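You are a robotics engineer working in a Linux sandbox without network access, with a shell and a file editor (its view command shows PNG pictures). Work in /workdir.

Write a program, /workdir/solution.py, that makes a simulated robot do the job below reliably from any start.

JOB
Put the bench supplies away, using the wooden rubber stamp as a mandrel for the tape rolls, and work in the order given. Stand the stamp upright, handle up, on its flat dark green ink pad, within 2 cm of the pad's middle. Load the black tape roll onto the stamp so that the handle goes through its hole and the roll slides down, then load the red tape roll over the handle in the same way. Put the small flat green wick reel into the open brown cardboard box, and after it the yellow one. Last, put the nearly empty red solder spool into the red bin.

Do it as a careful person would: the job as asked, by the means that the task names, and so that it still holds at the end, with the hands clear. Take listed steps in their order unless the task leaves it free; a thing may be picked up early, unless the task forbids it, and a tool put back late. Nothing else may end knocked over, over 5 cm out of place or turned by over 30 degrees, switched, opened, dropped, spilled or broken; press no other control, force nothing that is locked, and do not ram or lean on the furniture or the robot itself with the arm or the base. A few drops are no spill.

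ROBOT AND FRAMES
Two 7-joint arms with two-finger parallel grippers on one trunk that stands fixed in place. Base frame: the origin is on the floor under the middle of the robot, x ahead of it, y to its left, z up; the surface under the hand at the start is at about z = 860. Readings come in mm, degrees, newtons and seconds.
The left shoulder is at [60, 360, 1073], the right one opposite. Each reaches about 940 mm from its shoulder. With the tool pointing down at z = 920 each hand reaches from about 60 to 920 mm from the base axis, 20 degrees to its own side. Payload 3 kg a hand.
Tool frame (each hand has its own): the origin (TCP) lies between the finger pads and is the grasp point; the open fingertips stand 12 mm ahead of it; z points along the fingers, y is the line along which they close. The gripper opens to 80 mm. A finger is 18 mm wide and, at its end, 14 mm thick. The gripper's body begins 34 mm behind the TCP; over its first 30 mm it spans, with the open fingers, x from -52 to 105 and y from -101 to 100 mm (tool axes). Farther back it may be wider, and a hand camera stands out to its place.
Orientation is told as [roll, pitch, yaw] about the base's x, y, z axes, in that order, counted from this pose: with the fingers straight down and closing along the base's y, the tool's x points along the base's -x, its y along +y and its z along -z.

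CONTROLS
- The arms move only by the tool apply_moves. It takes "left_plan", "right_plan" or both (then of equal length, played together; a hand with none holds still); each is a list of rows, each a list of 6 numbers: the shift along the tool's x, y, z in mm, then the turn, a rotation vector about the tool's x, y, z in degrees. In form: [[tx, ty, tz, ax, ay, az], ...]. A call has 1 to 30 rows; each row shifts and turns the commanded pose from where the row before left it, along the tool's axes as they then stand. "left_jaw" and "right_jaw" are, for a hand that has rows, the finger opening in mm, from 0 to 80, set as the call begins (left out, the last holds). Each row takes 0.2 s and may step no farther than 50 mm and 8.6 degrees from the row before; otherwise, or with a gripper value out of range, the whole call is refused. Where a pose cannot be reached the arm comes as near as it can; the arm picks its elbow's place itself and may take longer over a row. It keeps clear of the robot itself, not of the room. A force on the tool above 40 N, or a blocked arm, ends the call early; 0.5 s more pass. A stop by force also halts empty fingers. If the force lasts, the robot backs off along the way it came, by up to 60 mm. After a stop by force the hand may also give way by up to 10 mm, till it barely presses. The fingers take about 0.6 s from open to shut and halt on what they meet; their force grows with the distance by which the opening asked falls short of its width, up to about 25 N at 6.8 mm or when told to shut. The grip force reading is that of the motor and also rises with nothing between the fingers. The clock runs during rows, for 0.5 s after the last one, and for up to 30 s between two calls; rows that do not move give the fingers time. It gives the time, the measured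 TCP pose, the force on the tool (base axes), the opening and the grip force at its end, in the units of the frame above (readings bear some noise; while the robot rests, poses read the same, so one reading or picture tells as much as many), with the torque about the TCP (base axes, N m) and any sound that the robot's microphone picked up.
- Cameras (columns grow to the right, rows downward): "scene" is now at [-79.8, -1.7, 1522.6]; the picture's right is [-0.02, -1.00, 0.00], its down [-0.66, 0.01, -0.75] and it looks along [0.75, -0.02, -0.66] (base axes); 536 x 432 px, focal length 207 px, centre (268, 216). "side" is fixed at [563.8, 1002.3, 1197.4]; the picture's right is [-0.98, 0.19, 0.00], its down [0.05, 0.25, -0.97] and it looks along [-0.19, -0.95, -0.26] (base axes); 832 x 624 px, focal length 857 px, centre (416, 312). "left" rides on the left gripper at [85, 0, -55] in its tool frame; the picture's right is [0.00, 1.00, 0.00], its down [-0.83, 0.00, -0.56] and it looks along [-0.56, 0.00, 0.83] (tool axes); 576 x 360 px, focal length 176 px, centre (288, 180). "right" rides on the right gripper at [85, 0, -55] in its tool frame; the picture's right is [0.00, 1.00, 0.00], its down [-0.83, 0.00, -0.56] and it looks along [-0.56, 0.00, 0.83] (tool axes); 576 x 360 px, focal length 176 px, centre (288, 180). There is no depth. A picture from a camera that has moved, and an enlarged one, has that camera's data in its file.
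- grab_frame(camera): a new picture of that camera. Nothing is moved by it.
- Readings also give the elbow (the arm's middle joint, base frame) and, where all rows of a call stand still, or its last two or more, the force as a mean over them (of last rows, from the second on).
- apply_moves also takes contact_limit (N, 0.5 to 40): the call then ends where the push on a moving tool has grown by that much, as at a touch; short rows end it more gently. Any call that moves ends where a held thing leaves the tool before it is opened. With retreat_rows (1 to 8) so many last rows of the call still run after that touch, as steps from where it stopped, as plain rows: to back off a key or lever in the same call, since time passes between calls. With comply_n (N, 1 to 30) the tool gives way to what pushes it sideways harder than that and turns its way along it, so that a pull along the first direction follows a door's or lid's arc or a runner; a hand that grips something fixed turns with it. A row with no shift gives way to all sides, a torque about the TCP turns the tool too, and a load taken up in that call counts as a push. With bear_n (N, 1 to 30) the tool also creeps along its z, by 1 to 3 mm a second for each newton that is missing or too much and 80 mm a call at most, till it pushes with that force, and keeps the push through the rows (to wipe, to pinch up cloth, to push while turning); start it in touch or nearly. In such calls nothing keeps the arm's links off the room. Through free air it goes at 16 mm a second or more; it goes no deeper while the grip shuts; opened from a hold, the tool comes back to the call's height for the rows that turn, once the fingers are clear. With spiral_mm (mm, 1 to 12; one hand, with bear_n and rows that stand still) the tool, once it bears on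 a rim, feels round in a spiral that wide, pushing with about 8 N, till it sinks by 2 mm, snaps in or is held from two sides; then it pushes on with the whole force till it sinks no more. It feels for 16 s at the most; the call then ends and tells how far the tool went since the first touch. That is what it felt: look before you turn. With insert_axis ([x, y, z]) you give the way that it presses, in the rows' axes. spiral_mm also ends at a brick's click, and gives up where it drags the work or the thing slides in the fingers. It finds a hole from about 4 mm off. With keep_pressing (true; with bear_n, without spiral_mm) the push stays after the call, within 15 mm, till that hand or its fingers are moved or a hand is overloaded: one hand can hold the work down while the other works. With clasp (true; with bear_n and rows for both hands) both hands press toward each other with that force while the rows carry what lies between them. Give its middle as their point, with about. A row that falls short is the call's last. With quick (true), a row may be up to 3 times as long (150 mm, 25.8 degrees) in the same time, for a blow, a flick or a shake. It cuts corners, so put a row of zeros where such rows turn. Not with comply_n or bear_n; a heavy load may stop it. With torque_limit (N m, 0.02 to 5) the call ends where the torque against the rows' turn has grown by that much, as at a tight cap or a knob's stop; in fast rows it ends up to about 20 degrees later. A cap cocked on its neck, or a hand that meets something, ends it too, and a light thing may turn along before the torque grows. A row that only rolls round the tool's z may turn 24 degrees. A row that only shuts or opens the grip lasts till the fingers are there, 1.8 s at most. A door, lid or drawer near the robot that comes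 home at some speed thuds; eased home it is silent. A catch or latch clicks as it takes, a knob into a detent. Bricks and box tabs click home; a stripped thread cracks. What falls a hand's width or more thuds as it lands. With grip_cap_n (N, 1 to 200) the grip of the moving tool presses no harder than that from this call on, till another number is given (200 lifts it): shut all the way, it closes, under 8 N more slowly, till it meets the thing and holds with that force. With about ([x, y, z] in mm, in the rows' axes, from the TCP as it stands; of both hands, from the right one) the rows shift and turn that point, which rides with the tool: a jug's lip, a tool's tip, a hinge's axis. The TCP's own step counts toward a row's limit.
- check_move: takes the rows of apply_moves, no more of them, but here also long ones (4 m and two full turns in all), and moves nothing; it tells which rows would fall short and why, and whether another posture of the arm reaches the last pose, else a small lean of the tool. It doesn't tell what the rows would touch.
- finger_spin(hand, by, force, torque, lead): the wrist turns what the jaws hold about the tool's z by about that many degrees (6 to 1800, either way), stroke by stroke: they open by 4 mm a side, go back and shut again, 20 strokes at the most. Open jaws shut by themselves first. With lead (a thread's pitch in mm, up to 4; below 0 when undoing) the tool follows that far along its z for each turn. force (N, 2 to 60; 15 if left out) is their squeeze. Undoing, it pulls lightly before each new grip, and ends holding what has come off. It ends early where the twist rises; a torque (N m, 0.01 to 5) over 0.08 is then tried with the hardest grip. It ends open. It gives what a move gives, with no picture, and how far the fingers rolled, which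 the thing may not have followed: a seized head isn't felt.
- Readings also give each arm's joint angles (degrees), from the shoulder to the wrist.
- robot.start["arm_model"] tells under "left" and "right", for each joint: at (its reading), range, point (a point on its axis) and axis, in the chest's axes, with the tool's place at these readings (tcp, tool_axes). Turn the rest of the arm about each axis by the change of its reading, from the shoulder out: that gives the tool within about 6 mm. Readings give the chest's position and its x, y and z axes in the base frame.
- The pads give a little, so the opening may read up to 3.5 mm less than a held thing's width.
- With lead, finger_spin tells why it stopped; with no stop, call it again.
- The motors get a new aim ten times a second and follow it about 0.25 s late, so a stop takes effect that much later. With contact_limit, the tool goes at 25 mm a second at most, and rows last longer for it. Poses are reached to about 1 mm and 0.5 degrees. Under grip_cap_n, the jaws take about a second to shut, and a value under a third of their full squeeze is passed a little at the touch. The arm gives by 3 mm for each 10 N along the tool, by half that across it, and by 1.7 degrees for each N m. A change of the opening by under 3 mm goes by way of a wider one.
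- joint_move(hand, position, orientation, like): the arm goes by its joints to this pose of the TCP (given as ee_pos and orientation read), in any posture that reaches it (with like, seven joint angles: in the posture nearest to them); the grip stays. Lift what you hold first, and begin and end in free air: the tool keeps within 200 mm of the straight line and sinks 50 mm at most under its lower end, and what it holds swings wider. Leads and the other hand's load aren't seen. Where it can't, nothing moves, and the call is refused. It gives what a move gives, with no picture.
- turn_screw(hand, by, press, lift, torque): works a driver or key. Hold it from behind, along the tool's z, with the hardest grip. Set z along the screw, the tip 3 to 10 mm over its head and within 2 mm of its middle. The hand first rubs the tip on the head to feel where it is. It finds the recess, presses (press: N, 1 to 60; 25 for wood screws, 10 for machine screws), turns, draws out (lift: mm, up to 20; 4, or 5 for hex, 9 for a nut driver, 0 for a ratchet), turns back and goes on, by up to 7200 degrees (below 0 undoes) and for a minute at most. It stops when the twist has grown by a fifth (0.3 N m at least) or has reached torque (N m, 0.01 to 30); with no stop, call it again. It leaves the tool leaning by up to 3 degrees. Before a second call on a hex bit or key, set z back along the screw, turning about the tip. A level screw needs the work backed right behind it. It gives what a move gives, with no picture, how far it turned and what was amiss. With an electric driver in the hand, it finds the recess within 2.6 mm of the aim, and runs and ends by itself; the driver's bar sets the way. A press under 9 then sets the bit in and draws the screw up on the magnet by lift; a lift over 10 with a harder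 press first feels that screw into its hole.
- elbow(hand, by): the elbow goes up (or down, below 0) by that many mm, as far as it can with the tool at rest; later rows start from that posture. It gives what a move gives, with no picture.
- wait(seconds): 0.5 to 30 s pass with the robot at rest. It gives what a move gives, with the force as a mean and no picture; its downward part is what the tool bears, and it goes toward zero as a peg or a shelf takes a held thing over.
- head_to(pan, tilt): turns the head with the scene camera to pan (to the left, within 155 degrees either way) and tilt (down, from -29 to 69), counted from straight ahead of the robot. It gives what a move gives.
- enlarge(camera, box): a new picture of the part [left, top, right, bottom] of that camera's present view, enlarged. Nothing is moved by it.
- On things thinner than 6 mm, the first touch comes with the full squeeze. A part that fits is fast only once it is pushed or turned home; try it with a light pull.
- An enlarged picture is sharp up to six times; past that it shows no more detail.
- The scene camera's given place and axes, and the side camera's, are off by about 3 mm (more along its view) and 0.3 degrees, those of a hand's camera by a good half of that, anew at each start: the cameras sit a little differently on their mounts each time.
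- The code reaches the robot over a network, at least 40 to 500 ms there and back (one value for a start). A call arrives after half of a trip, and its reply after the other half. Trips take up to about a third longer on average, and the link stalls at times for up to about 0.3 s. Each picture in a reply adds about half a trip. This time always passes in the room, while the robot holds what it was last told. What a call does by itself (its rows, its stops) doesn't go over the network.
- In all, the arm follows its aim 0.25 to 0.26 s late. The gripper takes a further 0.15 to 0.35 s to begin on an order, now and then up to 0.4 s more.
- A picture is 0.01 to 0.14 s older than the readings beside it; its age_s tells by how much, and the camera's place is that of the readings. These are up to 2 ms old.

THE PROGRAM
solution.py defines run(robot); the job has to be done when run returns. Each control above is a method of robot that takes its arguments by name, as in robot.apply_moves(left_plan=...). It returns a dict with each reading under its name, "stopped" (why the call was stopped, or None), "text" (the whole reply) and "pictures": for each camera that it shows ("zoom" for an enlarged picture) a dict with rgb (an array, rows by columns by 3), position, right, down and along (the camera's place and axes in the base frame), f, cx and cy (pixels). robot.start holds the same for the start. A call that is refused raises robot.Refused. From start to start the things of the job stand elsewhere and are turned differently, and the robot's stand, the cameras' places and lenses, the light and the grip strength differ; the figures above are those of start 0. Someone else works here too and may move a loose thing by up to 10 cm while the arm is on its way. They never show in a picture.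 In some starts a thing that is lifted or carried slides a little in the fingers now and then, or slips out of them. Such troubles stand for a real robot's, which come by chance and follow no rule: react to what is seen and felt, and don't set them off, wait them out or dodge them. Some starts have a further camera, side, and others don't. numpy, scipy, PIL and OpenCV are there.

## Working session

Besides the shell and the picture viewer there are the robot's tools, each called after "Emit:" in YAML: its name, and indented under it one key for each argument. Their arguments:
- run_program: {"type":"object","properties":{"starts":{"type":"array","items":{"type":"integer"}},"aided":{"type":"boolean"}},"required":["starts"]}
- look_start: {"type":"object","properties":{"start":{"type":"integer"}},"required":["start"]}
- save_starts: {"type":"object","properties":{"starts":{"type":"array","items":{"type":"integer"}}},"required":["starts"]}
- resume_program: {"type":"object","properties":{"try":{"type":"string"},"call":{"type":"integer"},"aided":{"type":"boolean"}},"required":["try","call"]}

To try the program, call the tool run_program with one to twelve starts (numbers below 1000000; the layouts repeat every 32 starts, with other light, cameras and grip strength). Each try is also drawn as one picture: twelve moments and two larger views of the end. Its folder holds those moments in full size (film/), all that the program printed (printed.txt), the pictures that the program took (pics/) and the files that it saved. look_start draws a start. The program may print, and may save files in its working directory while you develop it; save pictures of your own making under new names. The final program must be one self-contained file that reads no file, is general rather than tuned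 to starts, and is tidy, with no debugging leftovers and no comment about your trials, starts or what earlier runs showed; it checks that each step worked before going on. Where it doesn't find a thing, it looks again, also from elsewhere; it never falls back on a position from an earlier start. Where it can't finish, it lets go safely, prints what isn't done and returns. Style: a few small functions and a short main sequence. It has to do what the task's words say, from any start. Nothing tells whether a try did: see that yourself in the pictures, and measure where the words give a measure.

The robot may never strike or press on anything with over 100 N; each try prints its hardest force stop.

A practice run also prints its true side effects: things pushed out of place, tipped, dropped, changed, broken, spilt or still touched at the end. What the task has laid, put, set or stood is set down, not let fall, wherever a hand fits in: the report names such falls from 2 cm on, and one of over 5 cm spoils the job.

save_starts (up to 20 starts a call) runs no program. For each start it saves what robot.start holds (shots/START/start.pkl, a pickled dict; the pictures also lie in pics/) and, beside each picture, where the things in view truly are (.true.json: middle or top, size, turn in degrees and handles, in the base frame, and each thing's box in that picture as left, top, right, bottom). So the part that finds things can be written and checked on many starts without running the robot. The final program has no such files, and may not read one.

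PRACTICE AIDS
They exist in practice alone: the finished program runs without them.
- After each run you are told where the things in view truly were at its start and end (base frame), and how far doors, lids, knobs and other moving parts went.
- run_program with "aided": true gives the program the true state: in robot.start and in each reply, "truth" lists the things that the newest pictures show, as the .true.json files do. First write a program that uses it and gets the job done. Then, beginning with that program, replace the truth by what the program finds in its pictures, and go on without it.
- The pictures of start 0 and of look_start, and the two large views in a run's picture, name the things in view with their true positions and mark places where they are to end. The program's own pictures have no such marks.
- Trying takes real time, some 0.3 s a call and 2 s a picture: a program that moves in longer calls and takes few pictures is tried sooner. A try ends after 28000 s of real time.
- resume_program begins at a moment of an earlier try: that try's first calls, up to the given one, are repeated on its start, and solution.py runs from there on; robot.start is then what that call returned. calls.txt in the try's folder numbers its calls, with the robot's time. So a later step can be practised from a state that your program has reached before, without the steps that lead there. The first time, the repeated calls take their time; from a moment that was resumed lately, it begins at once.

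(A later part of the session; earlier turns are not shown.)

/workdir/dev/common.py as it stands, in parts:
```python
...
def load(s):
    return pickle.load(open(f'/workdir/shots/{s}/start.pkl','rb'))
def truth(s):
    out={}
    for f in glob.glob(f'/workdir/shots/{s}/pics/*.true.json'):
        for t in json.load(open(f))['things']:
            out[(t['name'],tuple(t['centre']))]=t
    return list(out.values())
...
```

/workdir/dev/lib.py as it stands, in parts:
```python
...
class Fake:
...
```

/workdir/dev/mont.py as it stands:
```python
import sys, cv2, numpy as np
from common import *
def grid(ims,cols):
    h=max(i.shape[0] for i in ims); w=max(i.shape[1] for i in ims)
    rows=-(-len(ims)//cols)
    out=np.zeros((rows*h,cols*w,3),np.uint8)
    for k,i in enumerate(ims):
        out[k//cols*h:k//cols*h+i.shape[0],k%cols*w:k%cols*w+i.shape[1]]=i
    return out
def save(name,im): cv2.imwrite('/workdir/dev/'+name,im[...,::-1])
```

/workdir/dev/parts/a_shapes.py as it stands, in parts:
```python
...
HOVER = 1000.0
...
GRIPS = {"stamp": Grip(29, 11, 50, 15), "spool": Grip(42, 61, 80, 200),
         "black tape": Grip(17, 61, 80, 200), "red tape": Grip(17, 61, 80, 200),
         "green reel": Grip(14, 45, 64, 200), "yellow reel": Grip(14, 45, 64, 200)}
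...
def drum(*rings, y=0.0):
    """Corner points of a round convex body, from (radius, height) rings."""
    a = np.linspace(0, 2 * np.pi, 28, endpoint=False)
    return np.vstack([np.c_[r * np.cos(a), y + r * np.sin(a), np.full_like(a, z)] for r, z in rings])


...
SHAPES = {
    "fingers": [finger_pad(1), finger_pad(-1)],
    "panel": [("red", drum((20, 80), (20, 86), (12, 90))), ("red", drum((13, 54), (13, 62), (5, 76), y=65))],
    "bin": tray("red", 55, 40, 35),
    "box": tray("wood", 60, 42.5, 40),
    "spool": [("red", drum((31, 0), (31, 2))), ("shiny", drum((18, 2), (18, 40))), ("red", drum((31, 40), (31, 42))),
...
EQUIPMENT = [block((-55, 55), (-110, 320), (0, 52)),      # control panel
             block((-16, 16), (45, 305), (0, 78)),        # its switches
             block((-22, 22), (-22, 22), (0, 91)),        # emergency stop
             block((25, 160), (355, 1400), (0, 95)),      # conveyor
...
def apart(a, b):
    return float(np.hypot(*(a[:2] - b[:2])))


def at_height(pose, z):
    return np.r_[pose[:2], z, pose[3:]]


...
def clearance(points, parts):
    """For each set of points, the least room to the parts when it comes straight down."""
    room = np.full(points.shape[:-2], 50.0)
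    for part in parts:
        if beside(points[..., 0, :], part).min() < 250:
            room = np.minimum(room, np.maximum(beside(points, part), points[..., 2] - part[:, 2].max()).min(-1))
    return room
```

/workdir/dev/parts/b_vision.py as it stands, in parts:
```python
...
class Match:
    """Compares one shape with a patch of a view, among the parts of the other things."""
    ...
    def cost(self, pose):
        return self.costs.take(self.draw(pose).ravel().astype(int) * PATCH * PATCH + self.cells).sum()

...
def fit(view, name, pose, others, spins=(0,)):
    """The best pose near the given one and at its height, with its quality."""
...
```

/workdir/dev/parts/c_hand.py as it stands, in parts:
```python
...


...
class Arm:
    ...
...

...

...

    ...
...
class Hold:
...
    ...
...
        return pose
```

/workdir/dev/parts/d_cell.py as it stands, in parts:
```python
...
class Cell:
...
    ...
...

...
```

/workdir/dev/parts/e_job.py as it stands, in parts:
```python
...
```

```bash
    x, y = np.meshgrid(np.arange(*area[0], 4.0), np.arange(*area[1], 4.0), indexing="ij")
    height = BENCH + 0.7 * top(name, np.zeros(6))
    free = view.open.copy()
    for other, points in others:
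        if other in (colour, "core"):
            fill(free, view.project(points), 0)
    density = sample(view.colours[colour] * free, view.project(np.dstack([x, y, np.full_like(x, height)])))
    density = cv2.GaussianBlur(density, (0, 0), 1 + np.ptp(part[:, 1]) / 10)
    best = None, 0.0
    for _ in range(5):
        i, j = np.unravel_index(density.argmax(), density.shape)
        if density[i, j] < 0.08 or best[1] > 0.85:
            break
        start = np.array([x[i, j], y[i, j], BENCH, 0, 0, 0])
        pose, quality = fit(view, name, start, others, (0, 45, 90, 135) if name in OBLONG else (0,))
        if quality > best[1] and all(beside(pose, points) > 0 for other, points in others if other == colour):
            best = pose, quality
        density[np.hypot(x - x[i, j], y - y[i, j]) < 55] = 0
    return best
E
cat > parts/c_hand.py <<'E'


# ---------------------------------------------------------------- the arms

def tool_axes(pose):
    return Rotation.from_euler("xyz", pose[..., 3:], degrees=True).as_matrix() @ np.diag([-1.0, 1, -1])


def from_tool(points, poses):
    """Points of the tool frame in the base frame, for one hand pose or for many."""
    return points @ np.swapaxes(tool_axes(poses), -1, -2) + poses[..., None, :3]


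def hand_outline(gap):
    """Convex parts of the gripper that its own camera sees, in the tool frame."""
    parts = [block((-21, 21), (-101, 101), (-33, -60))]
    for side in (1, -1):
        tip, root = side * (gap / 2 + np.array([-1, 15])), side * (gap / 2 + np.array([13, 41]))
        parts += [block((-11, 11), tip, (13, -7)),
                  np.vstack([block((-11, 11), tip, (-4,)), block((-15, 15), root, (-34,))])]
    return parts


def hand_underside(gap):
    """Points on all that the hand could touch with on its way down, in the tool frame."""
    faces = [block(np.linspace(-20, 20, 7), np.linspace(-101, 101, 35), (-34,)),
             block(np.linspace(-54, -30, 5), np.linspace(-15, 15, 6), (-42,)),
             block(np.linspace(72, 107, 7), np.linspace(-13, 13, 5), (-46,))]
    for z, out in ((12, 0), (12, 5), (12, 10), (12, 14), (4, 14), (-4, 14), (-10, 18.5), (-16, 23), (-21, 26.5)):
        faces.append(block(np.linspace(-9, 9, 4), (gap / 2 + out, -gap / 2 - out), (z,)))
    return np.vstack(faces)


class Arm:
    def __init__(self, robot, name):
        self.robot, self.name, self.side = robot, name, 1 if name == "left" else -1
        self.shoulder = np.array([60.0, 360 * self.side, 1073])
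        self.mount_errors = []
        self.read(robot.start)

    def read(self, reply):
        self.pose = np.array([*reply[f"{self.name}_ee_pos"], *reply[f"{self.name}_orientation"]], float)
        middle = self.middle_yaw(self.pose)
        self.pose[5] = middle + (self.pose[5] - middle + 180) % 360 - 180
        self.gap = reply[f"{self.name}_finger_gap"]

    def middle_yaw(self, point):
        """The yaw in the middle of the wrist's range."""
        x, y = point[:2] - self.shoulder[:2]
        return np.degrees(np.arctan2(y, x)) - 45 * self.side

    def reaches(self, pose):
        along = tool_axes(pose)[:, 2]
        flange = pose[:3] - 207 * along - self.shoulder
        wrist = np.hypot(np.linalg.norm(np.cross(flange, along)) - 88, flange @ along)
        return wrist < 708 and abs(pose[5] - self.middle_yaw(pose)) < 146 and self.side * pose[1] > -260

    def move(self, *goals, step=40, jaw=None, **options):
        """Goes straight through the goals; gives the reason if it was stopped."""
        path = [self.pose]
        for goal in goals:
            change = goal - path[-1]
            count = max(np.linalg.norm(change[:3]) / step, np.linalg.norm(change[3:]) / 7.5, 1)
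            path += list(np.linspace(path[-1], goal, int(np.ceil(count)) + 1)[1:])
        rows = [[*tool_axes(a).T @ (b[:3] - a[:3]),
                 *Rotation.from_matrix(tool_axes(a).T @ tool_axes(b)).as_rotvec(degrees=True)]
                for a, b in zip(path, path[1:])]
        if jaw is not None:
            options[f"{self.name}_jaw"] = jaw
        for first in range(0, len(rows), 30):
            plan = {f"{self.name}_plan": np.array(rows[first:first + 30]).tolist()}
            reply = self.robot.apply_moves(**plan, **options)
            self.read(reply)
            if reply["stopped"]:
                return reply["stopped"]
        return None

    def settle(self, goal, within=1.0, **options):
        """Goes to the goal and corrects by the measured pose; true if it got there."""
        for _ in range(4):
            if self.move(goal, **options):
                return False
            if np.linalg.norm(self.pose[:3] - goal[:3]) < within:
                break
        return np.linalg.norm(self.pose[:3] - goal[:3]) < within + 2.5

    def jaws(self, opening, **options):
        return self.move(self.pose, self.pose, jaw=float(opening), **options)

    def travel(self, goal, jaw=None):
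        """With an empty hand: up, and over to a goal that is high enough to be free."""
        if self.pose[2] < HOVER - 10:
            self.move(at_height(self.pose, HOVER), step=20)
        return self.settle(goal, within=3, jaw=jaw)

    def park(self):
        place = np.array([430.0, 480 * self.side, 1170, 0, 0, 0])
        if np.linalg.norm(self.pose - place) > 20:
            self.travel(place, jaw=80)

    def look(self):
        """A view from the hand's camera. How that sits on its mount is measured on the open fingers."""
        view = View(self.robot.grab_frame(camera=self.name)["pictures"][self.name])
        if self.gap > 79 and len(self.mount_errors) < 7:
            expected = np.r_[self.pose[:3], self.pose[5], self.pose[5], self.pose[4]]
            match = Match(view, "fingers", expected, [], margin=10)
            seen = match.refine(expected, view.ways(expected[:3]), (2, 1, 0.5, 0.25, 0.12))
            if match.quality(seen) > 0.7:
                self.mount_errors.append(tool_axes(self.pose).T @ (seen - expected)[:3])
        if self.mount_errors:
            view.eye -= tool_axes(self.pose) @ np.median(self.mount_errors, axis=0)
        for part in hand_outline(self.gap):
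            fill(view.open, view.project(from_tool(part, self.pose)), 0)
        return view


class Hold:
    """How a thing sits in a hand."""

    def __init__(self, name, thing, hand):
        self.name = name
        self.offset = tool_axes(hand).T @ (thing[:3] - hand[:3])
        self.spin = thing[3] - hand[5]
        self.pitch = hand[4] - thing[5] * np.cos(np.radians(thing[4] - hand[5]))  # holds it upright

    def thing(self, hand):
        return np.r_[hand[:3] + tool_axes(hand) @ self.offset, hand[5] + self.spin, hand[5], hand[4] - self.pitch]

    def hand(self, foot, yaw):
        """The hand pose that holds the thing upright with its foot at that point."""
        pose = np.r_[foot[:3], 0, self.pitch, yaw]
        pose[:3] -= tool_axes(pose) @ self.offset
        return pose
E
cat > parts/d_cell.py <<'E'


# ---------------------------------------------------------------- what is known of the bench

class Cell:
    """The arms, where the things are, what rests on what, and what is held."""

    def __init__(self, robot):
        self.robot = robot
        self.arms = [Arm(robot, "left"), Arm(robot, "right")]
        self.poses = {}
        self.support = {}
        self.hold = None

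    def riders(self, name):
        """The things that were put on or into this one, and those on them."""
        direct = [thing for thing, base in self.support.items() if base == name]
        return direct + [rider for thing in direct for rider in self.riders(thing)]

    def parts(self, *but):
        return [part for name, pose in self.poses.items() if name not in but for part in posed(name, pose)]

    def obstacles(self, *but):
        return [part for _, part in self.parts("panel", *but)] + [part + self.poses["panel"][:3] for part in EQUIPMENT]

    def obstacles_at(self, name, foot):
        """What the hand has to mind when it holds a thing with its foot there."""
        mandrel = ["stamp"] if apart(self.poses["stamp"], foot) < 12 else []
        return [part for part in self.obstacles(name, *mandrel) if part[:, 2].max() > foot[2] + 3]

    def area(self):
        return FREE_BENCH + self.poses["panel"][:2, None]

    def notice(self, view, name, anywhere=True):
        """Takes a thing's pose from a view; true if it shows there."""
        old, riders = self.poses.get(name), self.riders(name)
        pose, quality = (None, 0) if old is None else fit(view, name, old, self.parts(name))
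        if quality < GOOD and anywhere and name not in self.support:
            area = np.array([[550, 1000], [-900, -300]]) if name == "panel" else self.area()
            pose, quality = search(view, name, area, self.parts(name, *riders))
        if quality < GOOD:
            return False
        self.poses[name] = pose
        if riders and apart(pose, old) > 8:
            for rider in riders:
                self.poses[rider] = self.poses[rider] + np.r_[(pose - old)[:2], 0, 0, 0, 0]
        return True

    def notice_held(self, view, arm):
        """Measures how the held thing sits in the fingers; true if it shows there."""
        name, pose = self.hold.name, self.hold.thing(arm.pose)
        lever = tool_axes(arm.pose)[:, 0] * np.radians(2) * (arm.pose[2] - pose[2])
        ways = view.ways(arm.pose[:3]) + [np.r_[lever, 0, 0, 2]]
        if name == "stamp":
            ways = [ways[0], np.r_[tool_axes(arm.pose)[:, 0], 0, 0, 0], np.r_[0, 0, 0, 2.0, 0, 0]]
        match = Match(view, name, pose, self.parts(name), margin=20)
        self.poses[name] = pose = match.refine(pose, ways, (4, 2, 1, 0.5, 0.25))
        if match.quality(pose) < GOOD:
            return False
        self.hold = Hold(name, pose, arm.pose)
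        return True

    def observe(self, arm, wanted):
        """Looks at the wanted thing, the held one and their neighbours; true if those two show."""
        view = arm.look()
        if self.hold and not self.notice_held(view, arm):
            return False
        for name in THINGS[1:]:
            near = apart(self.poses[name], view.eye + 60 * view.axes[2]) < 200
            if near and name != wanted and name not in self.support and not (self.hold and self.hold.name == name):
                self.notice(view, name, anywhere=False)
        return wanted is None or self.notice(view, wanted)

    def watch(self, arm, name):
        """Looks until a thing shows twice running at the same place; true if it does."""
        for _ in range(10):
            before = self.poses[name]
            if not self.observe(arm, name):
                return False
            if apart(before, self.poses[name]) < 2.5:
                return True
        return False

    def survey(self, wanted):
        """Looks over the bench from one place after another until the wanted things have shown."""
        missing = list(wanted)
        for x, y, z in LOOKOUTS:
            arm = self.take(self.arms[y < 0])
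            arm.travel(np.array([x, y, z, 0, 0, 0.0]), jaw=80)
            view = arm.look()
            for name in THINGS:
                if (name == "panel" or "panel" in self.poses) and name in missing and self.notice(view, name):
                    missing.remove(name)
            if not missing:
                break
        return missing

    def take(self, arm):
        """Makes room for one arm by parking the other."""
        self.arms[arm is self.arms[0]].park()
        return arm


LOOKOUTS = [(x, y, z) for x, z in ((520, 1170), (620, 1100), (480, 1060)) for y in (-380, -120, 380, 120)]
E
cat > parts/e_job.py <<'E'


# ---------------------------------------------------------------- planning

def best_pose(cell, arm, name, foot, holds, gap):
    """Of the hand poses that hold the thing with its foot there, the one with the most room, and that room."""
    yaws = arm.middle_yaw(foot) + np.arange(-145, 146, 5)
    poses = [hold.hand(foot, yaw) for hold in holds for yaw in yaws]
    poses = np.array([pose for pose in poses if arm.reaches(pose) and arm.reaches(at_height(pose, HOVER))])
    if not len(poses):
        return None, -np.inf
    room = clearance(from_tool(hand_underside(gap), poses), cell.obstacles_at(name, foot))
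    best = np.argmax(np.minimum(room, 12) + 0.02 * room - 0.25 * np.abs(poses[:, 4]) - 0.01 * np.abs(poses[:, 5]))
    return poses[best], room[best]


def plan_grasp(cell, arm, name):
    grip = GRIPS[name]
    pitches = (0, -8, 8) if name == "stamp" else (0, -10, 10, -20, 20)
    holds = [Hold(name, np.zeros(6), np.array([0, 0, max(grip.height, 14 + abs(pitch) / 9), 0, pitch, 0]))
             for pitch in pitches]
    return best_pose(cell, arm, name, cell.poses[name], holds, grip.opening)


def plan_release(cell, arm, hold, foot):
    return best_pose(cell, arm, hold.name, foot, [hold], GRIPS[hold.name].width + 8)


def goal_of(cell, step):
    return cell.poses[step.target][:3] + [0, 0, step.rise]


def choose_arm(cell, step):
    """The arm that can best pick the thing up and, if there is one, also set it down."""
    def merit(arm):
        thing, goal = cell.poses[step.thing], goal_of(cell, step)
        grasp, room = plan_grasp(cell, arm, step.thing)
        if grasp is None:
            return -np.inf
        room_there = plan_release(cell, arm, Hold(step.thing, thing, grasp), goal)[1]
        stretch = max(apart(arm.shoulder, thing), apart(arm.shoulder, goal))
        return 3 * min(room, 5) + np.clip(room_there, -5, 5) - stretch / 100

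    return max(cell.arms, key=merit)


def free_spot(cell, arm, near):
    """A clear place on the bench for the held thing, close to the given point."""
    (x0, x1), (y0, y1) = cell.area()
    spots = block(np.arange(x0 + 60, x1, 15), np.arange(y0, y1, 15), (BENCH,))
    spots = spots[[apart(spot, arm.shoulder) < 750 and arm.side * spot[1] > -200 for spot in spots]]
    room = np.min([beside(spots, part) for part in cell.obstacles(cell.hold.name)], axis=0)
    return spots[np.argmax(np.minimum(room, 75) - 0.1 * np.hypot(*(spots - near[:3]).T[:2]))]


def vantage(arm, pose):
    """A hand pose from which the camera sees the place under the given one past the held thing."""
    for turn in sorted(range(-120, 121, 20), key=abs):
        yaw = pose[5] + turn
        shifted = pose + [50 * np.cos(np.radians(yaw)), 50 * np.sin(np.radians(yaw)), 0, 0, 0, turn]
        if arm.reaches(at_height(shifted, HOVER)):
            return shifted
    return pose


# ---------------------------------------------------------------- handling

def pick(cell, arm, name):
    """Comes down on a thing by stages, checking at each that it is still there; true once it is gripped."""
    grip = GRIPS[name]
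    grasp, room = plan_grasp(cell, arm, name)
    if grasp is None or not arm.travel(at_height(grasp, HOVER), jaw=grip.opening):
        return False
    if not cell.watch(arm, name):
        arm.travel(at_height(grasp, HOVER + 80))
        if not cell.observe(arm, name):
            cell.survey([name])
        return False
    grasp, room = plan_grasp(cell, arm, name)
    if room < 1 or not arm.travel(at_height(grasp, HOVER)):
        return False
    for z, options in ((top(name, cell.poses[name]) + 25, {}), (grasp[2], {"step": 5, "contact_limit": 6})):
        before = cell.poses[name]
        if not arm.settle(at_height(grasp, z), **options) or not cell.watch(arm, name):
            return False
        if apart(before, cell.poses[name]) > 5:
            return False
        grasp[:2] += (cell.poses[name] - before)[:2]
    if arm.jaws(0, grip_cap_n=grip.force) or abs(arm.gap - grip.width) > 5:
        arm.jaws(grip.opening)
        return False
    cell.hold = Hold(name, cell.poses[name], arm.pose)
    cell.hold.offset[1] = 0
    return True


def carry(cell, arm, goal, least):
    """Takes the held thing to over the goal, as low as the things on the way allow; true if it gets there."""
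    name = cell.hold.name
    load = np.vstack([part for _, part in posed(name, cell.hold.thing(arm.pose))])
    outline = np.vstack([hand_underside(arm.gap), (load - arm.pose[:3]) @ tool_axes(arm.pose)])
    route = from_tool(outline, np.linspace(at_height(arm.pose, 0), at_height(goal, 0), 40)).reshape(-1, 3)
    height = BENCH + 20 - route[:, 2].min()
    for part in cell.obstacles(name)[:-1]:
        height = max(height, part[:, 2].max() + 12 - route[beside(route, part) < 15, 2].min(initial=np.inf))
    height = max(height, least)
    if height > arm.pose[2] + 3 and arm.move(at_height(arm.pose, height), step=15):
        return False
    return arm.settle(at_height(goal, height), within=2, step=30)


def set_down(cell, arm, foot):
    """Lowers the held thing on to that point until it touches, and lets go; true if it did."""
    name, grip = cell.hold.name, GRIPS[cell.hold.name]
    yaw, start = arm.pose[5], arm.pose[2]
    goal = cell.hold.hand(foot, yaw)
    if not arm.settle(at_height(goal, start), within=0.8):
        return False
    if arm.settle(at_height(goal, goal[2] + 7), step=4, contact_limit=3):
        arm.move(at_height(goal, goal[2] - 12), step=1, contact_limit=2)
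    if arm.gap < grip.width - 6:
        return False
    if arm.pose[2] > goal[2] + 6:
        arm.move(at_height(arm.pose, start), step=10)
        return False
    cell.poses[name] = np.r_[cell.hold.thing(arm.pose)[:2], foot[2], cell.hold.thing(arm.pose)[3], 0, 0]
    cell.hold = None
    arm.jaws(grip.opening if name == "stamp" else grip.width + 8)
    return True


def deliver(cell, arm, step):
    """Brings the held thing over its target, as that is now seen, and sets it down; true if it did."""
    for _ in range(4):
        release, room = plan_release(cell, arm, cell.hold, goal_of(cell, step))
        if room < 1:
            return False
        least = max(950, top(step.target, cell.poses[step.target]) + 32)
        if not carry(cell, arm, vantage(arm, release), least) or not cell.watch(arm, step.target):
            return False
        target, foot = cell.poses[step.target], goal_of(cell, step)
        release, room = plan_release(cell, arm, cell.hold, foot)
        if room < 1 or not carry(cell, arm, release, arm.pose[2]):
            return False
        cell.observe(arm, step.target)
        if apart(target, cell.poses[step.target]) < 6 and set_down(cell, arm, foot):
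            return True
        if arm.gap < GRIPS[step.thing].width - 6:
            return False
    return False


def put_aside(cell, arm, near):
    """Frees the hand: sets the held thing down on the open bench, or notes where it slipped out."""
    name = cell.hold.name
    for _ in range(4):
        if arm.gap < GRIPS[name].width - 6:
            break
        spot = free_spot(cell, arm, near)
        release, _ = plan_release(cell, arm, cell.hold, spot)
        if release is not None and carry(cell, arm, release, 0) and set_down(cell, arm, spot):
            return
    cell.poses[name] = np.r_[cell.hold.thing(arm.pose)[:2], BENCH, 0, 0, 0]
    cell.hold = None


def in_place(cell, arm, step):
    """Looks from above whether the thing rests where the step wants it."""
    arm.travel(at_height(arm.pose, HOVER))
    cell.support[step.thing] = step.target
    view = arm.look()
    if cell.notice(view, step.thing) and cell.notice(view, step.target):
        if apart(cell.poses[step.thing], cell.poses[step.target]) < step.slack:
            return True
    del cell.support[step.thing]
    return False


def do_step(cell, step):
    for _ in range(10):
        arm = cell.take(choose_arm(cell, step))
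        if not pick(cell, arm, step.thing):
            continue
        if not deliver(cell, arm, step):
            put_aside(cell, arm, (cell.poses[step.thing] + cell.poses[step.target]) / 2)
        elif in_place(cell, arm, step):
            return True
    return False


def run(robot):
    cell = Cell(robot)
    missing = cell.survey(THINGS)
    left = list(STEPS)
    while left and not missing and do_step(cell, left[0]):
        left.pop(0)
    for arm in cell.arms:
        arm.park()
    if missing:
        print("Not found:", ", ".join(missing))
    for step in left:
        print(f"Not done: {step.thing} to {step.target}")
E
cat > parts/z_debug.py <<'E'


# ================================================================ development only
import pickle as _pk, time as _tm, traceback as _tb
np.set_printoptions(linewidth=200, suppress=True)
_S = {"clock": 0, "truth": {}, "log": [], "cell": None, "depth": 0}
_FULL = {'bin': 'reject bin', 'box': 'shipping box', 'spool': 'nearly empty solder spool', 'red tape': 'insulating tape', 'black tape': 'insulating tape', 'pad': 'ink pad', 'green reel': 'desoldering wick reel', 'yellow reel': 'desoldering wick reel', 'stamp': 'rubber stamp'}


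def _say(*a):
    print(f"{_S['clock']:6.1f} " + "  " * _S["depth"], *a)


def _err(name, pose):
    c = [t for t in _S["truth"] if t["name"] == _FULL.get(name)]
    if not c: return ""
    pts = np.vstack([p for _, p in posed(name, pose)])
    mid = from_mid = posed(name, pose)[0][1].mean(0) * 0 + pose[:3] + Rotation.from_euler("ZY", pose[4:], degrees=True).apply([0, 0, top(name, np.zeros(6)) / 2])
    t = min(c, key=lambda t: np.linalg.norm(mid - t["centre"]))
    return f"ERR {(mid - t['centre']).round(1)} truetilt {t.get('tilt')}"


class _Robot:
    def __init__(s, r): s.r, s.start = r, r.start
    def __getattr__(s, k):
        f = getattr(s.r, k)
        if k == "Refused": return f
        def g(**a):
            r = f(**a)
            _S["clock"] = r.get("clock", _S["clock"]); _S["reply"] = r
            if r.get("pictures"): _S["truth"] = r.get("truth") or []; _S["pic"] = list(r["pictures"].values())[0]
            return r
        return g


def _wrap(owner, name, show, head=None):
    f = owner[name] if isinstance(owner, dict) else getattr(owner, name)
    def g(*a, **k):
        if head: _say(">", name, head(*a, **k)); _S["depth"] += 1
        try: r = f(*a, **k)
        finally:
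            if head: _S["depth"] -= 1
        s = show(r, *a, **k)
        if s is not None: _say(name, s)
        return r
    if isinstance(owner, dict): owner[name] = g
    else: setattr(owner, name, g)


def _look(r, arm):
    c = _S["cell"]
    _S["log"].append(dict(clock=_S["clock"], hand=arm.name, pose=arm.pose.copy(), gap=arm.gap, eye=r.eye.copy(), truth=_S["truth"], poses=dict(c.poses), support=dict(c.support), held=c.hold and c.hold.name,
                          pic={k: v for k, v in _S["pic"].items() if k != "rgb"}, png=cv2.imencode(".png", _S["pic"]["rgb"])[1]))
    return f"#{len(_S['log']) - 1} {arm.name} mount {np.median(arm.mount_errors, axis=0).round(1) if arm.mount_errors else None} n={len(arm.mount_errors)}"


_Q = [0]
_wrap(Match, "quality", lambda r, *a: _Q.__setitem__(0, r))
_wrap(globals(), "search", lambda r, v, n, *a: (_Q.__setitem__(0, r[1]), f"{n} q {r[1]:.2f}")[1])
_wrap(Arm, "move", lambda r, s, *g, **k: f"{s.name[0]} {g[-1].round(1)} err {(s.pose - g[-1]).round(1)} gap {s.gap} F {_S['reply'][s.name + '_wrist_force']} {k} " + ("STOP " + r[:80] if r else ""))
_wrap(Arm, "look", _look)
_wrap(Cell, "__init__", lambda r, s, *a: _S.__setitem__("cell", s))
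_wrap(Cell, "notice", lambda r, s, v, n, **k: (f"{n} {r} q {_Q[0]:.2f} " + (f"{s.poses[n].round(1)} {_err(n, s.poses[n])}" if n in s.poses else "")) if k.get("anywhere", True) else None)
_wrap(Cell, "notice_held", lambda r, s, v, a: f"{s.hold.name} {r} q {_Q[0]:.2f} off {s.hold.offset.round(1)} pitch {s.hold.pitch:.1f} {_err(s.hold.name, s.poses[s.hold.name])}")
_wrap(globals(), "best_pose", lambda r, c, a, n, *x: f"{a.name[0]} {n} {None if r[0] is None else r[0].round(0)} room {r[1]:.1f}")
for _n in ("pick", "deliver", "put_aside", "in_place", "do_step", "set_down"):
    _wrap(globals(), _n, lambda r, *a, **k: f"RESULT {r} {[x for x in a if isinstance(x, (str, tuple))]}", lambda *a, **k: [x for x in a if isinstance(x, (str, tuple))])
_wrap(Cell, "survey", lambda r, *a: f"RESULT missing {r}", lambda s, w: w)
_run = run


def run(robot):
    t = _tm.process_time()
    try:
        _run(_Robot(robot))
    except Exception:
        print("EXCEPTION", _tb.format_exc())
    _say("END cpu", round(_tm.process_time() - t))
    _pk.dump(_S["log"], open("log.pkl", "wb"))
    print("\n" * 3000)
E
cat > build.sh <<'E'
#!/bin/bash
cd /workdir/dev
if [ "$1" = final ]; then cat parts/[a-y]_*.py > ../solution.py; else cat parts/[a-z]_*.py > ../solution.py; fi
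python -c "import ast;ast.parse(open('/workdir/solution.py').read())" && wc -l ../solution.py
E
chmod +x build.sh; ./build.sh
cat > lib.py <<'E'
import glob
from mont import *
exec(''.join(open(f).read() for f in sorted(glob.glob('/workdir/dev/parts/[a-y]_*.py'))))
np.set_printoptions(linewidth=200,suppress=True)
FULL={'bin':'reject bin','box':'shipping box','spool':'nearly empty solder spool','red tape':'insulating tape','black tape':'insulating tape','pad':'ink pad','green reel':'desoldering wick reel','yellow reel':'desoldering wick reel','stamp':'rubber stamp'}
def tpose(t): return np.array([*t['centre'][:2],t['foot_top_z'][0],t['yaw'],0,0],float)
class Fake:
    def __init__(s,st): s.start=st
    def grab_frame(s,camera): return {'pictures':{camera:s.start['pictures'][camera]}}
def entry_view(e):
    p=dict(e['pic'],rgb=cv2.imdecode(e['png'],1)); v=View(p); v.eye=e['eye']; v.rgb=p['rgb']
    for part in hand_outline(e['gap']): fill(v.open,v.project(from_tool(part,e['pose'])),0)
    return v
def overlay(v,things,k=1):
    im=cv2.resize(v.rgb,None,fx=k,fy=k,interpolation=cv2.INTER_CUBIC)
    for n,pose in things:
        for c,q in posed(n,pose):
            if (((q-v.eye)@v.axes[2])>20).all(): cv2.polylines(im,[cv2.convexHull(np.int32((v.project(q)*k-.5)*16))],True,(0,0,255),1,cv2.LINE_AA,4)
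    return im
E
cat > t_plan.py <<'E'
from lib import *
import time
worlds={}
for s in range(22):
    st=load(s); T=truth(s); B=Bof(s); c=Cell(Fake(st)); line=''
    views=[a.look() for a in c.arms[::-1]]
    for v in views:
        for n in THINGS:
            if n not in c.poses and (n=='panel' or 'panel' in c.poses): c.notice(v,n)
    for n in THINGS:
        C=[B[:2]+[0,-285]] if n=='panel' else [t['centre'][:2] for t in T if t['name']==FULL[n]]
        line+=f" {n[:5]}:{min(apart(c.poses[n],np.array(x)) for x in C):.0f}" if n in c.poses else f' {n}:NONE'
    print(s,line,[len(a.mount_errors) for a in c.arms])
    if len(c.poses)<10: continue
    worlds[s]=dict(c.poses)
    line='     ';t0=time.time()
    for step in STEPS:
        arm=choose_arm(c,step); g,room=plan_grasp(c,arm,step.thing); h=Hold(step.thing,c.poses[step.thing],g); foot=goal_of(c,step)
        r,room2=plan_release(c,arm,h,foot)
        line+=f" | {arm.name[0]} p{g[4]:.0f} y{g[5]:.0f} {room:.0f} -> "+(f"y{r[5]:.0f} {room2:.0f}" if r is not None else 'NONE')
        c.poses[step.thing]=np.r_[foot,0,0,0]
    print(line,round(time.time()-t0,1))
pickle.dump(worlds,open('worlds.pkl','wb'))
E
python t_plan.py
```

```text
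799 ../solution.py
0  panel:2 bin:2 box:1 spool:0 red t:4 black:1 pad:2 green:1 yello:1 stamp:3 [1, 1]
      | l p0 y-24 48 -> y-1 50 | l p0 y2 50 -> y-1 50 | l p0 y-2 23 -> y-1 50 | r p0 y1 20 -> y-53 6 | l p0 y24 25 -> y4 8 | r p0 y-26 49 -> y-68 5 9.9
1  panel:6 bin:2 box:2 spool:1 red t:2 black:2 pad:2 green:1 yello:1 stamp:1 [1, 1]
      | l p0 y14 22 -> y0 16 | l p0 y1 40 -> y0 16 | l p0 y2 23 -> y0 16 | r p0 y-69 30 -> y-27 6 | r p0 y-3 44 -> y-27 8 | r p0 y-1 50 -> y83 5 13.4
2  panel:1 bin:1 box:2 spool:1 red t:7 black:2 pad:3 green:2 yello:2 stamp:5 [1, 1]
      | l p0 y2 50 -> y2 38 | l p0 y-19 13 -> y17 48 | l p0 y2 50 -> y17 48 | r p0 y-41 21 -> y53 6 | r p0 y36 28 -> y53 8 | r p0 y-9 12 -> y38 5 12.2
3  panel:8 bin:2 box:2 spool:1 red t:0 black:1 pad:2 green:1 yello:1 stamp:2 [1, 1]
      | l p0 y-2 37 -> y-1 32 | l p0 y-1 50 -> y-1 32 | l p0 y-1 50 -> y-1 32 | r p0 y56 38 -> y-65 6 | r p0 y0 50 -> y60 8 | r p0 y-2 27 -> y-52 5 8.2
4  panel:15 bin:7 box:5 spool:3 red t:2 black:2 pad:3 green:2 yello:2 stamp:2 [1, 1]
      | r p0 y-2 34 -> y-2 34 | l p0 y-51 44 -> y-1 27 | l p0 y0 50 -> y-1 50 | r p0 y0 30 -> y62 5 | r p0 y33 14 -> y62 8 | r p0 y-1 50 -> y43 5 10.1
5  panel:6 bin:2 box:1 spool:0 red t:1 black:1 pad:1 green reel:NONE yello:1 stamp:2 [1, 1]
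6  panel:5 bin:2 box:2 spool:1 red t:1 black:1 pad:1 green:1 yello:0 stamp:2 [1, 1]
      | r p0 y-21 50 -> y2 50 | l p0 y-2 50 -> y2 50 | l p0 y2 46 -> y2 50 | r p0 y41 27 -> y-62 6 | r p0 y3 35 -> y-62 8 | r p0 y2 50 -> y-1 5 10.2
7  panel:8 bin:3 box:3 spool:2 red t:2 black:2 pad:1 green:2 yello:2 stamp:2 [1, 1]
      | l p0 y-17 44 -> y1 50 | l p-10 y2 15 -> y1 50 | l p0 y27 40 -> y1 50 | r p0 y24 43 -> y40 5 | r p0 y51 40 -> y45 8 | r p0 y2 50 -> y3 5 7.2
8  panel:4 bin:2 box:0 spool:0 red t:1 black:1 pad:0 green:1 yello:1 stamp:1 [1, 1]
      | l p0 y2 33 -> y-27 50 | l p0 y1 44 -> y-27 50 | l p0 y-2 50 -> y-2 50 | r p0 y-26 18 -> y-42 5 | r p-10 y-25 25 -> y-47 7 | r p0 y-26 47 -> y-27 5 8.2
9  panel:9 bin:3 box:4 spool:1 red t:3 black:4 pad:4 green:2 yello:2 stamp:3 [1, 1]
      | l p0 y-10 39 -> y-1 50 | l p-20 y-0 7 -> y-1 50 | l p0 y-2 17 -> y-1 50 | r p0 y0 50 -> y-2 5 | r p0 y-5 15 -> y-2 8 | r p0 y-10 49 -> y43 5 8.7
10  panel:NONE bin:NONE box:NONE spool:NONE red tape:NONE black tape:NONE pad:NONE green reel:NONE yellow reel:NONE stamp:NONE [1, 1]
11  panel:4 bin:1 box:1 spool:2 red t:2 black:1 pad:1 green:0 yello:1 stamp:2 [1, 1]
      | l p0 y1 37 -> y-2 25 | l p0 y0 26 -> y-2 25 | l p0 y-2 50 -> y-2 25 | r p0 y-29 28 -> y13 6 | r p0 y-13 50 -> y13 8 | r p0 y19 36 -> y-28 5 9.7
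12  panel:4 bin:2 box:1 spool:1 red t:2 black:0 pad:2 green:1 yello:1 stamp:1 [1, 1]
      | l p0 y0 21 -> y4 37 | l p0 y0 23 -> y4 37 | l p0 y-1 42 -> y4 37 | r p0 y3 49 -> y87 6 | r p0 y-1 50 -> y-38 8 | r p0 y1 44 -> y-56 5 10.4
13  panel:2 bin:1 box:1 spool:1 red t:2 black:2 pad:3 green:1 yello:2 stamp:4 [1, 1]
      | l p0 y1 50 -> y-4 8 | l p0 y-5 48 -> y-4 8 | l p0 y44 15 -> y1 11 | r p0 y20 19 -> y-83 6 | r p0 y-2 50 -> y42 8 | r p0 y30 17 -> y-32 5 8.9
14  panel:8 bin:2 box:2 spool:1 red t:1 black:1 pad:0 green:1 yello:0 stamp:3 [1, 1]
      | l p0 y0 26 -> y-1 50 | l p0 y0 34 -> y-1 50 | l p0 y2 50 -> y-1 50 | r p0 y-2 39 -> y-12 6 | r p0 y-6 17 -> y-12 8 | r p0 y-2 24 -> y-43 5 7.4
15  panel:10 bin:5 box:2 spool:3 red t:1 black:1 pad:2 green:2 yello:2 stamp:2 [1, 1]
      | l p0 y12 50 -> y1 36 | l p0 y-25 26 -> y1 50 | l p0 y-0 40 -> y1 50 | r p0 y-2 50 -> y67 6 | r p0 y-68 14 -> y-58 8 | r p0 y2 32 -> y1 5 6.5
16  panel:4 bin:3 box:3 spool:1 red t:4 black:7 pad:1 green:3 yello:5 stamp:1 [1, 1]
      | l p0 y-5 21 -> y-1 50 | l p0 y1 20 -> y-1 50 | l p0 y-6 50 -> y-1 50 | r p0 y1 39 -> y-21 6 | r p0 y-38 49 -> y-21 8 | r p0 y2 50 -> y39 5 7.1
17  panel:6 bin:3 box:2 spool:0 red t:0 black:1 pad:1 green:1 yello:0 stamp:2 [1, 1]
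      | l p0 y-0 50 -> y-0 50 | l p0 y30 50 -> y-0 50 | l p0 y-2 17 -> y-0 50 | r p0 y-27 16 -> y-15 5 | r p0 y12 48 -> y-10 8 | r p0 y-0 50 -> y20 5 8.2
18  panel:9 bin:3 box:1 spool:2 red t:2 black:4 pad:3 green:1 yello:2 stamp:1 [1, 1]
      | l p0 y2 50 -> y41 8 | l p0 y-35 37 -> y41 8 | l p0 y2 15 -> y1 11 | r p0 y-24 28 -> y29 6 | l p0 y-17 50 -> y25 8 | r p0 y1 50 -> y-26 5 10.4
19  panel:7 bin:2 box:1 spool:1 red t:4 black:2 pad:2 green:2 yello:2 stamp:3 [1, 1]
      | l p0 y1 50 -> y38 1 | l p0 y2 42 -> y38 1 | l p0 y-2 50 -> y-2 11 | r p0 y-7 25 -> y56 6 | r p0 y2 50 -> y61 8 | r p0 y85 36 -> y-8 5 7.0
20  panel:8 bin:1 box:4 spool:0 red t:2 black tape:NONE pad:4 green:3 yello:1 stamp:2 [1, 1]
21  panel:4 bin:1 box:4 spool:1 red t:1 black:2 pad:2 green:1 yello:1 stamp:2 [1, 1]
      | l p0 y-0 50 -> y1 50 | l p0 y-0 50 -> y1 50 | l p0 y-2 50 -> y1 50 | r p0 y0 24 -> y-34 6 | r p0 y1 50 -> y21 8 | r p0 y2 50 -> y-17 5 6.9
```

```bash
cd /workdir/dev; cat > t_panel.py <<'E'
from lib import *
M=[]
for s in range(22):
    st=load(s); B=Bof(s); c=Cell(Fake(st))
    for a in c.arms:
        v=a.look(); pose=np.r_[B+[0,-285,0],0,0,0]
        p,q=fit(v,'panel',pose,[])
        if q>.6: M.append((Match(v,'panel',pose,[],20),pose,v))
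print(len(M),[ (t['name'],np.array(t['centre'])-Bof(0)) for t in truth(0) if 'size' not in t])
f=lambda a:[("red", drum((a[0], a[1]), (a[0], a[2]), (a[3], a[4]))), ("red", drum((a[5], a[6]), (a[5], a[7]), (a[8], a[9]), y=65))]
a=np.array([20,80,86,12,90,13,54,62,5,76.])
def c(a):
    SHAPES['panel']=f(a); return sum(m.cost(p) for m,p,v in M)
best=c(a)
for st in(2,1,.5):
    for it in range(5):
        for i in range(len(a)):
            for s in(st,-st):
                b=a.copy(); b[i]+=s; v=c(b)
                if v<best: a,best=b,v; break
print(a); c(a)
print(np.array([[*(r[0]-p)[:2],r[1]] for m,p,v in M for r in [fit(v,'panel',p,[])]]).round(2).T)
W=pickle.load(open('worlds.pkl','rb'))
for s in(19,13,18):
    print(s,{n:(p[:4]-np.r_[Bof(s),0]).round().tolist() for n,p in W[s].items()})
ims=[load(s)['pictures']['left']['rgb'] for s in(19,13,18)]
save('m1.png',grid(ims,3))
E
python t_panel.py
```

```text
25 [('hold-down bar', array([ 33., 536.,  84.])), ('belt switch', array([ 0.,  0., 64.])), ('stopper switch', array([  0., -55.,  64.])), ('clamp switch', array([   0., -110.,   64.]))]
[19.  81.  90.  13.  92.5 12.  59.  61.5  2.  80. ]
[[-2.75  2.   -3.75  0.5   5.25  1.   -1.5   3.   -3.   -2.5   1.    3.   -1.5  -1.25 -1.25 -4.75  2.    1.75  0.25  1.    0.5  -0.25 -0.5   1.75 -0.75]
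 [ 2.25  2.25  3.25 -2.75 -5.   -0.25 -0.5  -2.25 -2.    1.5  -3.   -2.5   2.25  0.    0.    4.   -2.75 -1.    1.25 -2.    1.5  -2.   -1.   -2.5   1.5 ]
 [ 0.81  0.82  0.84  0.79  0.81  0.82  0.85  0.84  0.77  0.86  0.84  0.76  0.86  0.85  0.83  0.84  0.81  0.81  0.82  0.76  0.84  0.85  0.8   0.84  0.85]]
19 {'panel': [4.0, -290.0, 0.0, 0.0], 'bin': [-143.0, -92.0, 0.0, 110.0], 'box': [-229.0, 167.0, 0.0, 175.0], 'spool': [-190.0, 73.0, 0.0, 0.0], 'red tape': [-140.0, 687.0, 0.0, 0.0], 'black tape': [-302.0, 646.0, 0.0, 0.0], 'pad': [-84.0, 514.0, 0.0, 60.0], 'green reel': [-113.0, 235.0, 0.0, 0.0], 'yellow reel': [-314.0, 495.0, 0.0, 0.0], 'stamp': [-144.0, 390.0, 0.0, 232.0]}
13 {'panel': [-0.0, -286.0, 0.0, 0.0], 'bin': [-225.0, -70.0, 0.0, 87.0], 'box': [-260.0, 173.0, 0.0, -22.0], 'spool': [-180.0, 38.0, 0.0, 0.0], 'red tape': [-79.0, 376.0, 0.0, 0.0], 'black tape': [-168.0, 557.0, 0.0, 0.0], 'pad': [-77.0, 468.0, 0.0, 67.0], 'green reel': [-216.0, 318.0, 0.0, 0.0], 'yellow reel': [-307.0, 410.0, 0.0, 0.0], 'stamp': [-294.0, 608.0, 0.0, 90.0]}
18 {'panel': [3.0, -293.0, 0.0, 0.0], 'bin': [-182.0, -29.0, 0.0, 37.0], 'box': [-150.0, 396.0, 0.0, -88.0], 'spool': [-230.0, 173.0, 0.0, 0.0], 'red tape': [-282.0, 371.0, 0.0, 0.0], 'black tape': [-133.0, 605.0, 0.0, 0.0], 'pad': [-90.0, 503.0, 0.0, 182.0], 'green reel': [-83.0, 249.0, 0.0, 0.0], 'yellow reel': [-303.0, 282.0, 0.0, 0.0], 'stamp': [-263.0, 630.0, 0.0, -54.0]}
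```

View /workdir/dev/m1.png

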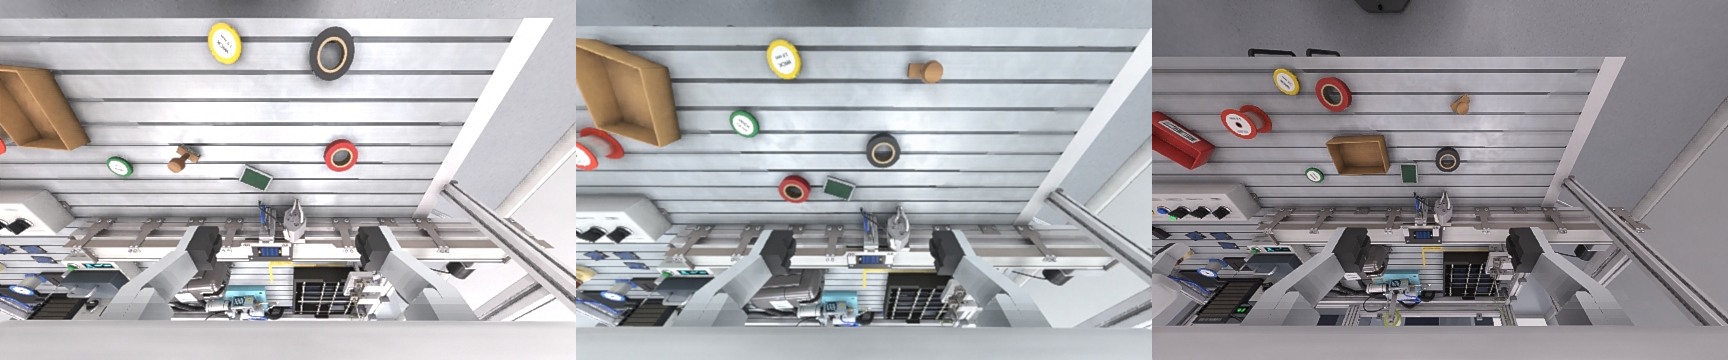

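```bash
cd /workdir/dev; python - <<'E'
a=open('parts/a_shapes.py').read()
a=a.replace('drum((20, 80), (20, 86), (12, 90))), ("red", drum((13, 54), (13, 62), (5, 76), y=65))','drum((19, 81), (19, 90), (13, 92.5))), ("red", drum((12, 59), (12, 62), (2, 80), y=65))').replace("(0, 91)),  ","(0, 93)),  ").replace("(45, 305), (0, 78)","(45, 305), (0, 80)")
open('parts/a_shapes.py','w').write(a)
e=open('parts/e_job.py').read()
i,j=e.index('def best_pose'),e.index('def free_spot')
e=e[:i]+'''def best_pose(cell, arm, hold, foot, gap):
    """Of the hand poses that have the thing's foot at that point, the one with the most room, and that room."""
    poses = [hold.hand(foot, yaw) for yaw in arm.middle_yaw(foot) + np.arange(-145, 146, 5)]
    poses = np.array([pose for pose in poses if arm.reaches(pose) and arm.reaches(at_height(pose, HOVER))])
    if not len(poses):
        return None, -100.0
    room = clearance(from_tool(hand_underside(gap), poses), cell.obstacles_at(hold.name, foot))
    best = np.argmax(np.minimum(room, 12) + 0.02 * room - 0.01 * np.abs(poses[:, 5]))
    return poses[best], room[best]


def plan_release(cell, arm, hold, foot):
    return best_pose(cell, arm, hold, foot, GRIPS[hold.name].width + 8)


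def goal_of(cell, step):
    return cell.poses[step.target][:3] + [0, 0, step.rise]


Plan = namedtuple("Plan", "merit grasp room")


def plan_grasp(cell, arm, step):
    """A grasp with room for the hand, if possible also at the goal; the hand leans only where it must."""
    name, grip, plans = step.thing, GRIPS[step.thing], []
    for pitch in (0, -12, 12) if name == "stamp" else (0, -10, 10, -20, 20):
        hold = Hold(name, np.zeros(6), np.array([0, 0, grip.height + abs(pitch) / 10, 0, pitch, 0]))
        grasp, room = best_pose(cell, arm, hold, cell.poses[name], grip.opening)
        room_there = plan_release(cell, arm, hold, goal_of(cell, step))[1]
        merit = 3 * min(room, 4) + min(room, 10) + np.clip(room_there, -4, 10) - 0.25 * abs(pitch)
        plans.append(Plan(merit, grasp, room))
        if room > 10 and room_there > 4:
            break
    return max(plans, key=lambda plan: plan.merit)


def choose_arm(cell, step):
    def merit(arm):
        stretch = max(apart(arm.shoulder, cell.poses[name]) for name in (step.thing, step.target))
        return plan_grasp(cell, arm, step).merit - stretch / 40

    return max(cell.arms, key=merit)


'''+e[j:]
e=e.replace('''def pick(cell, arm, name):''','''def pick(cell, arm, step):''').replace('''    grip = GRIPS[name]
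    grasp, room = plan_grasp(cell, arm, name)
    if grasp is None''','''    name, grip = step.thing, GRIPS[step.thing]
    grasp = plan_grasp(cell, arm, step).grasp
    if grasp is None''').replace("    grasp, room = plan_grasp(cell, arm, name)\n","    _, grasp, room = plan_grasp(cell, arm, step)\n").replace("pick(cell, arm, step.thing)","pick(cell, arm, step)")
open('parts/e_job.py','w').write(e)
z=open('parts/z_debug.py').read()
z=z.replace('''lambda r, c, a, n, *x: f"{a.name[0]} {n} {None''','''lambda r, c, a, n, *x: f"{a.name[0]} {n.name} {None''')
open('parts/z_debug.py','w').write(z)
t=open('t_plan.py').read().replace("g,room=plan_grasp(c,arm,step.thing)","_,g,room=plan_grasp(c,arm,step)").replace("range(22)","(7,8,9,13,18,19)").replace("pickle.dump(worlds","#")
open('t_plan.py','w').write(t)
E
python t_plan.py; ./build.sh
```

```text
7  panel:4 bin:3 box:3 spool:2 red t:2 black:1 pad:1 green:2 yello:2 stamp:2 [1, 1]
      | l p0 y-17 43 -> y1 50 | l p-10 y2 12 -> y1 50 | l p0 y27 40 -> y1 50 | r p0 y24 44 -> y-80 6 | r p0 y51 40 -> y45 8 | r p0 y2 50 -> y3 5 4.6
8  panel:4 bin:2 box:1 spool:0 red t:1 black:1 pad:1 green:0 yello:1 stamp:2 [1, 1]
      | l p0 y2 33 -> y-27 50 | l p0 y1 44 -> y-27 50 | l p0 y-2 50 -> y-2 50 | r p0 y-26 18 -> y-42 5 | r p-10 y-25 25 -> y-47 7 | r p0 y-26 47 -> y-27 5 5.4
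9  panel:3 bin:4 box:5 spool:1 red t:3 black:4 pad:3 green:2 yello:2 stamp:3 [1, 1]
      | l p0 y-15 41 -> y-1 50 | l p-20 y-0 3 -> y-1 50 | l p0 y-2 18 -> y-1 50 | r p0 y0 50 -> y-2 5 | r p0 y-5 15 -> y-2 8 | r p0 y-10 49 -> y-82 5 4.5
13  panel:6 bin:1 box:1 spool:1 red t:2 black:2 pad:3 green:1 yello:2 stamp:4 [1, 1]
      | l p0 y1 50 -> y-4 11 | l p0 y-5 47 -> y-4 11 | l p0 y44 15 -> y-4 11 | r p0 y20 20 -> y42 5 | r p0 y-2 50 -> y42 8 | r p0 y30 17 -> y-32 5 3.7
18  panel:2 bin:3 box:2 spool:1 red t:2 black:4 pad:4 green:1 yello:2 stamp:1 [1, 1]
      | l p0 y2 50 -> y46 7 | l p0 y-35 37 -> y46 7 | l p0 y2 15 -> y1 11 | r p0 y-24 28 -> y29 6 | l p0 y-17 50 -> y25 8 | r p0 y1 50 -> y-81 5 5.0
19  panel:1 bin:2 box:2 spool:1 red t:4 black:3 pad:4 green:2 yello:2 stamp:2 [1, 1]
      | l p-12 y1 49 -> y38 4 | l p10 y2 40 -> y-147 9 | l p0 y-2 50 -> y-2 11 | r p0 y-7 24 -> y56 6 | r p0 y2 50 -> y61 8 | r p0 y85 35 -> y-8 5 3.6
801 ../solution.py
```

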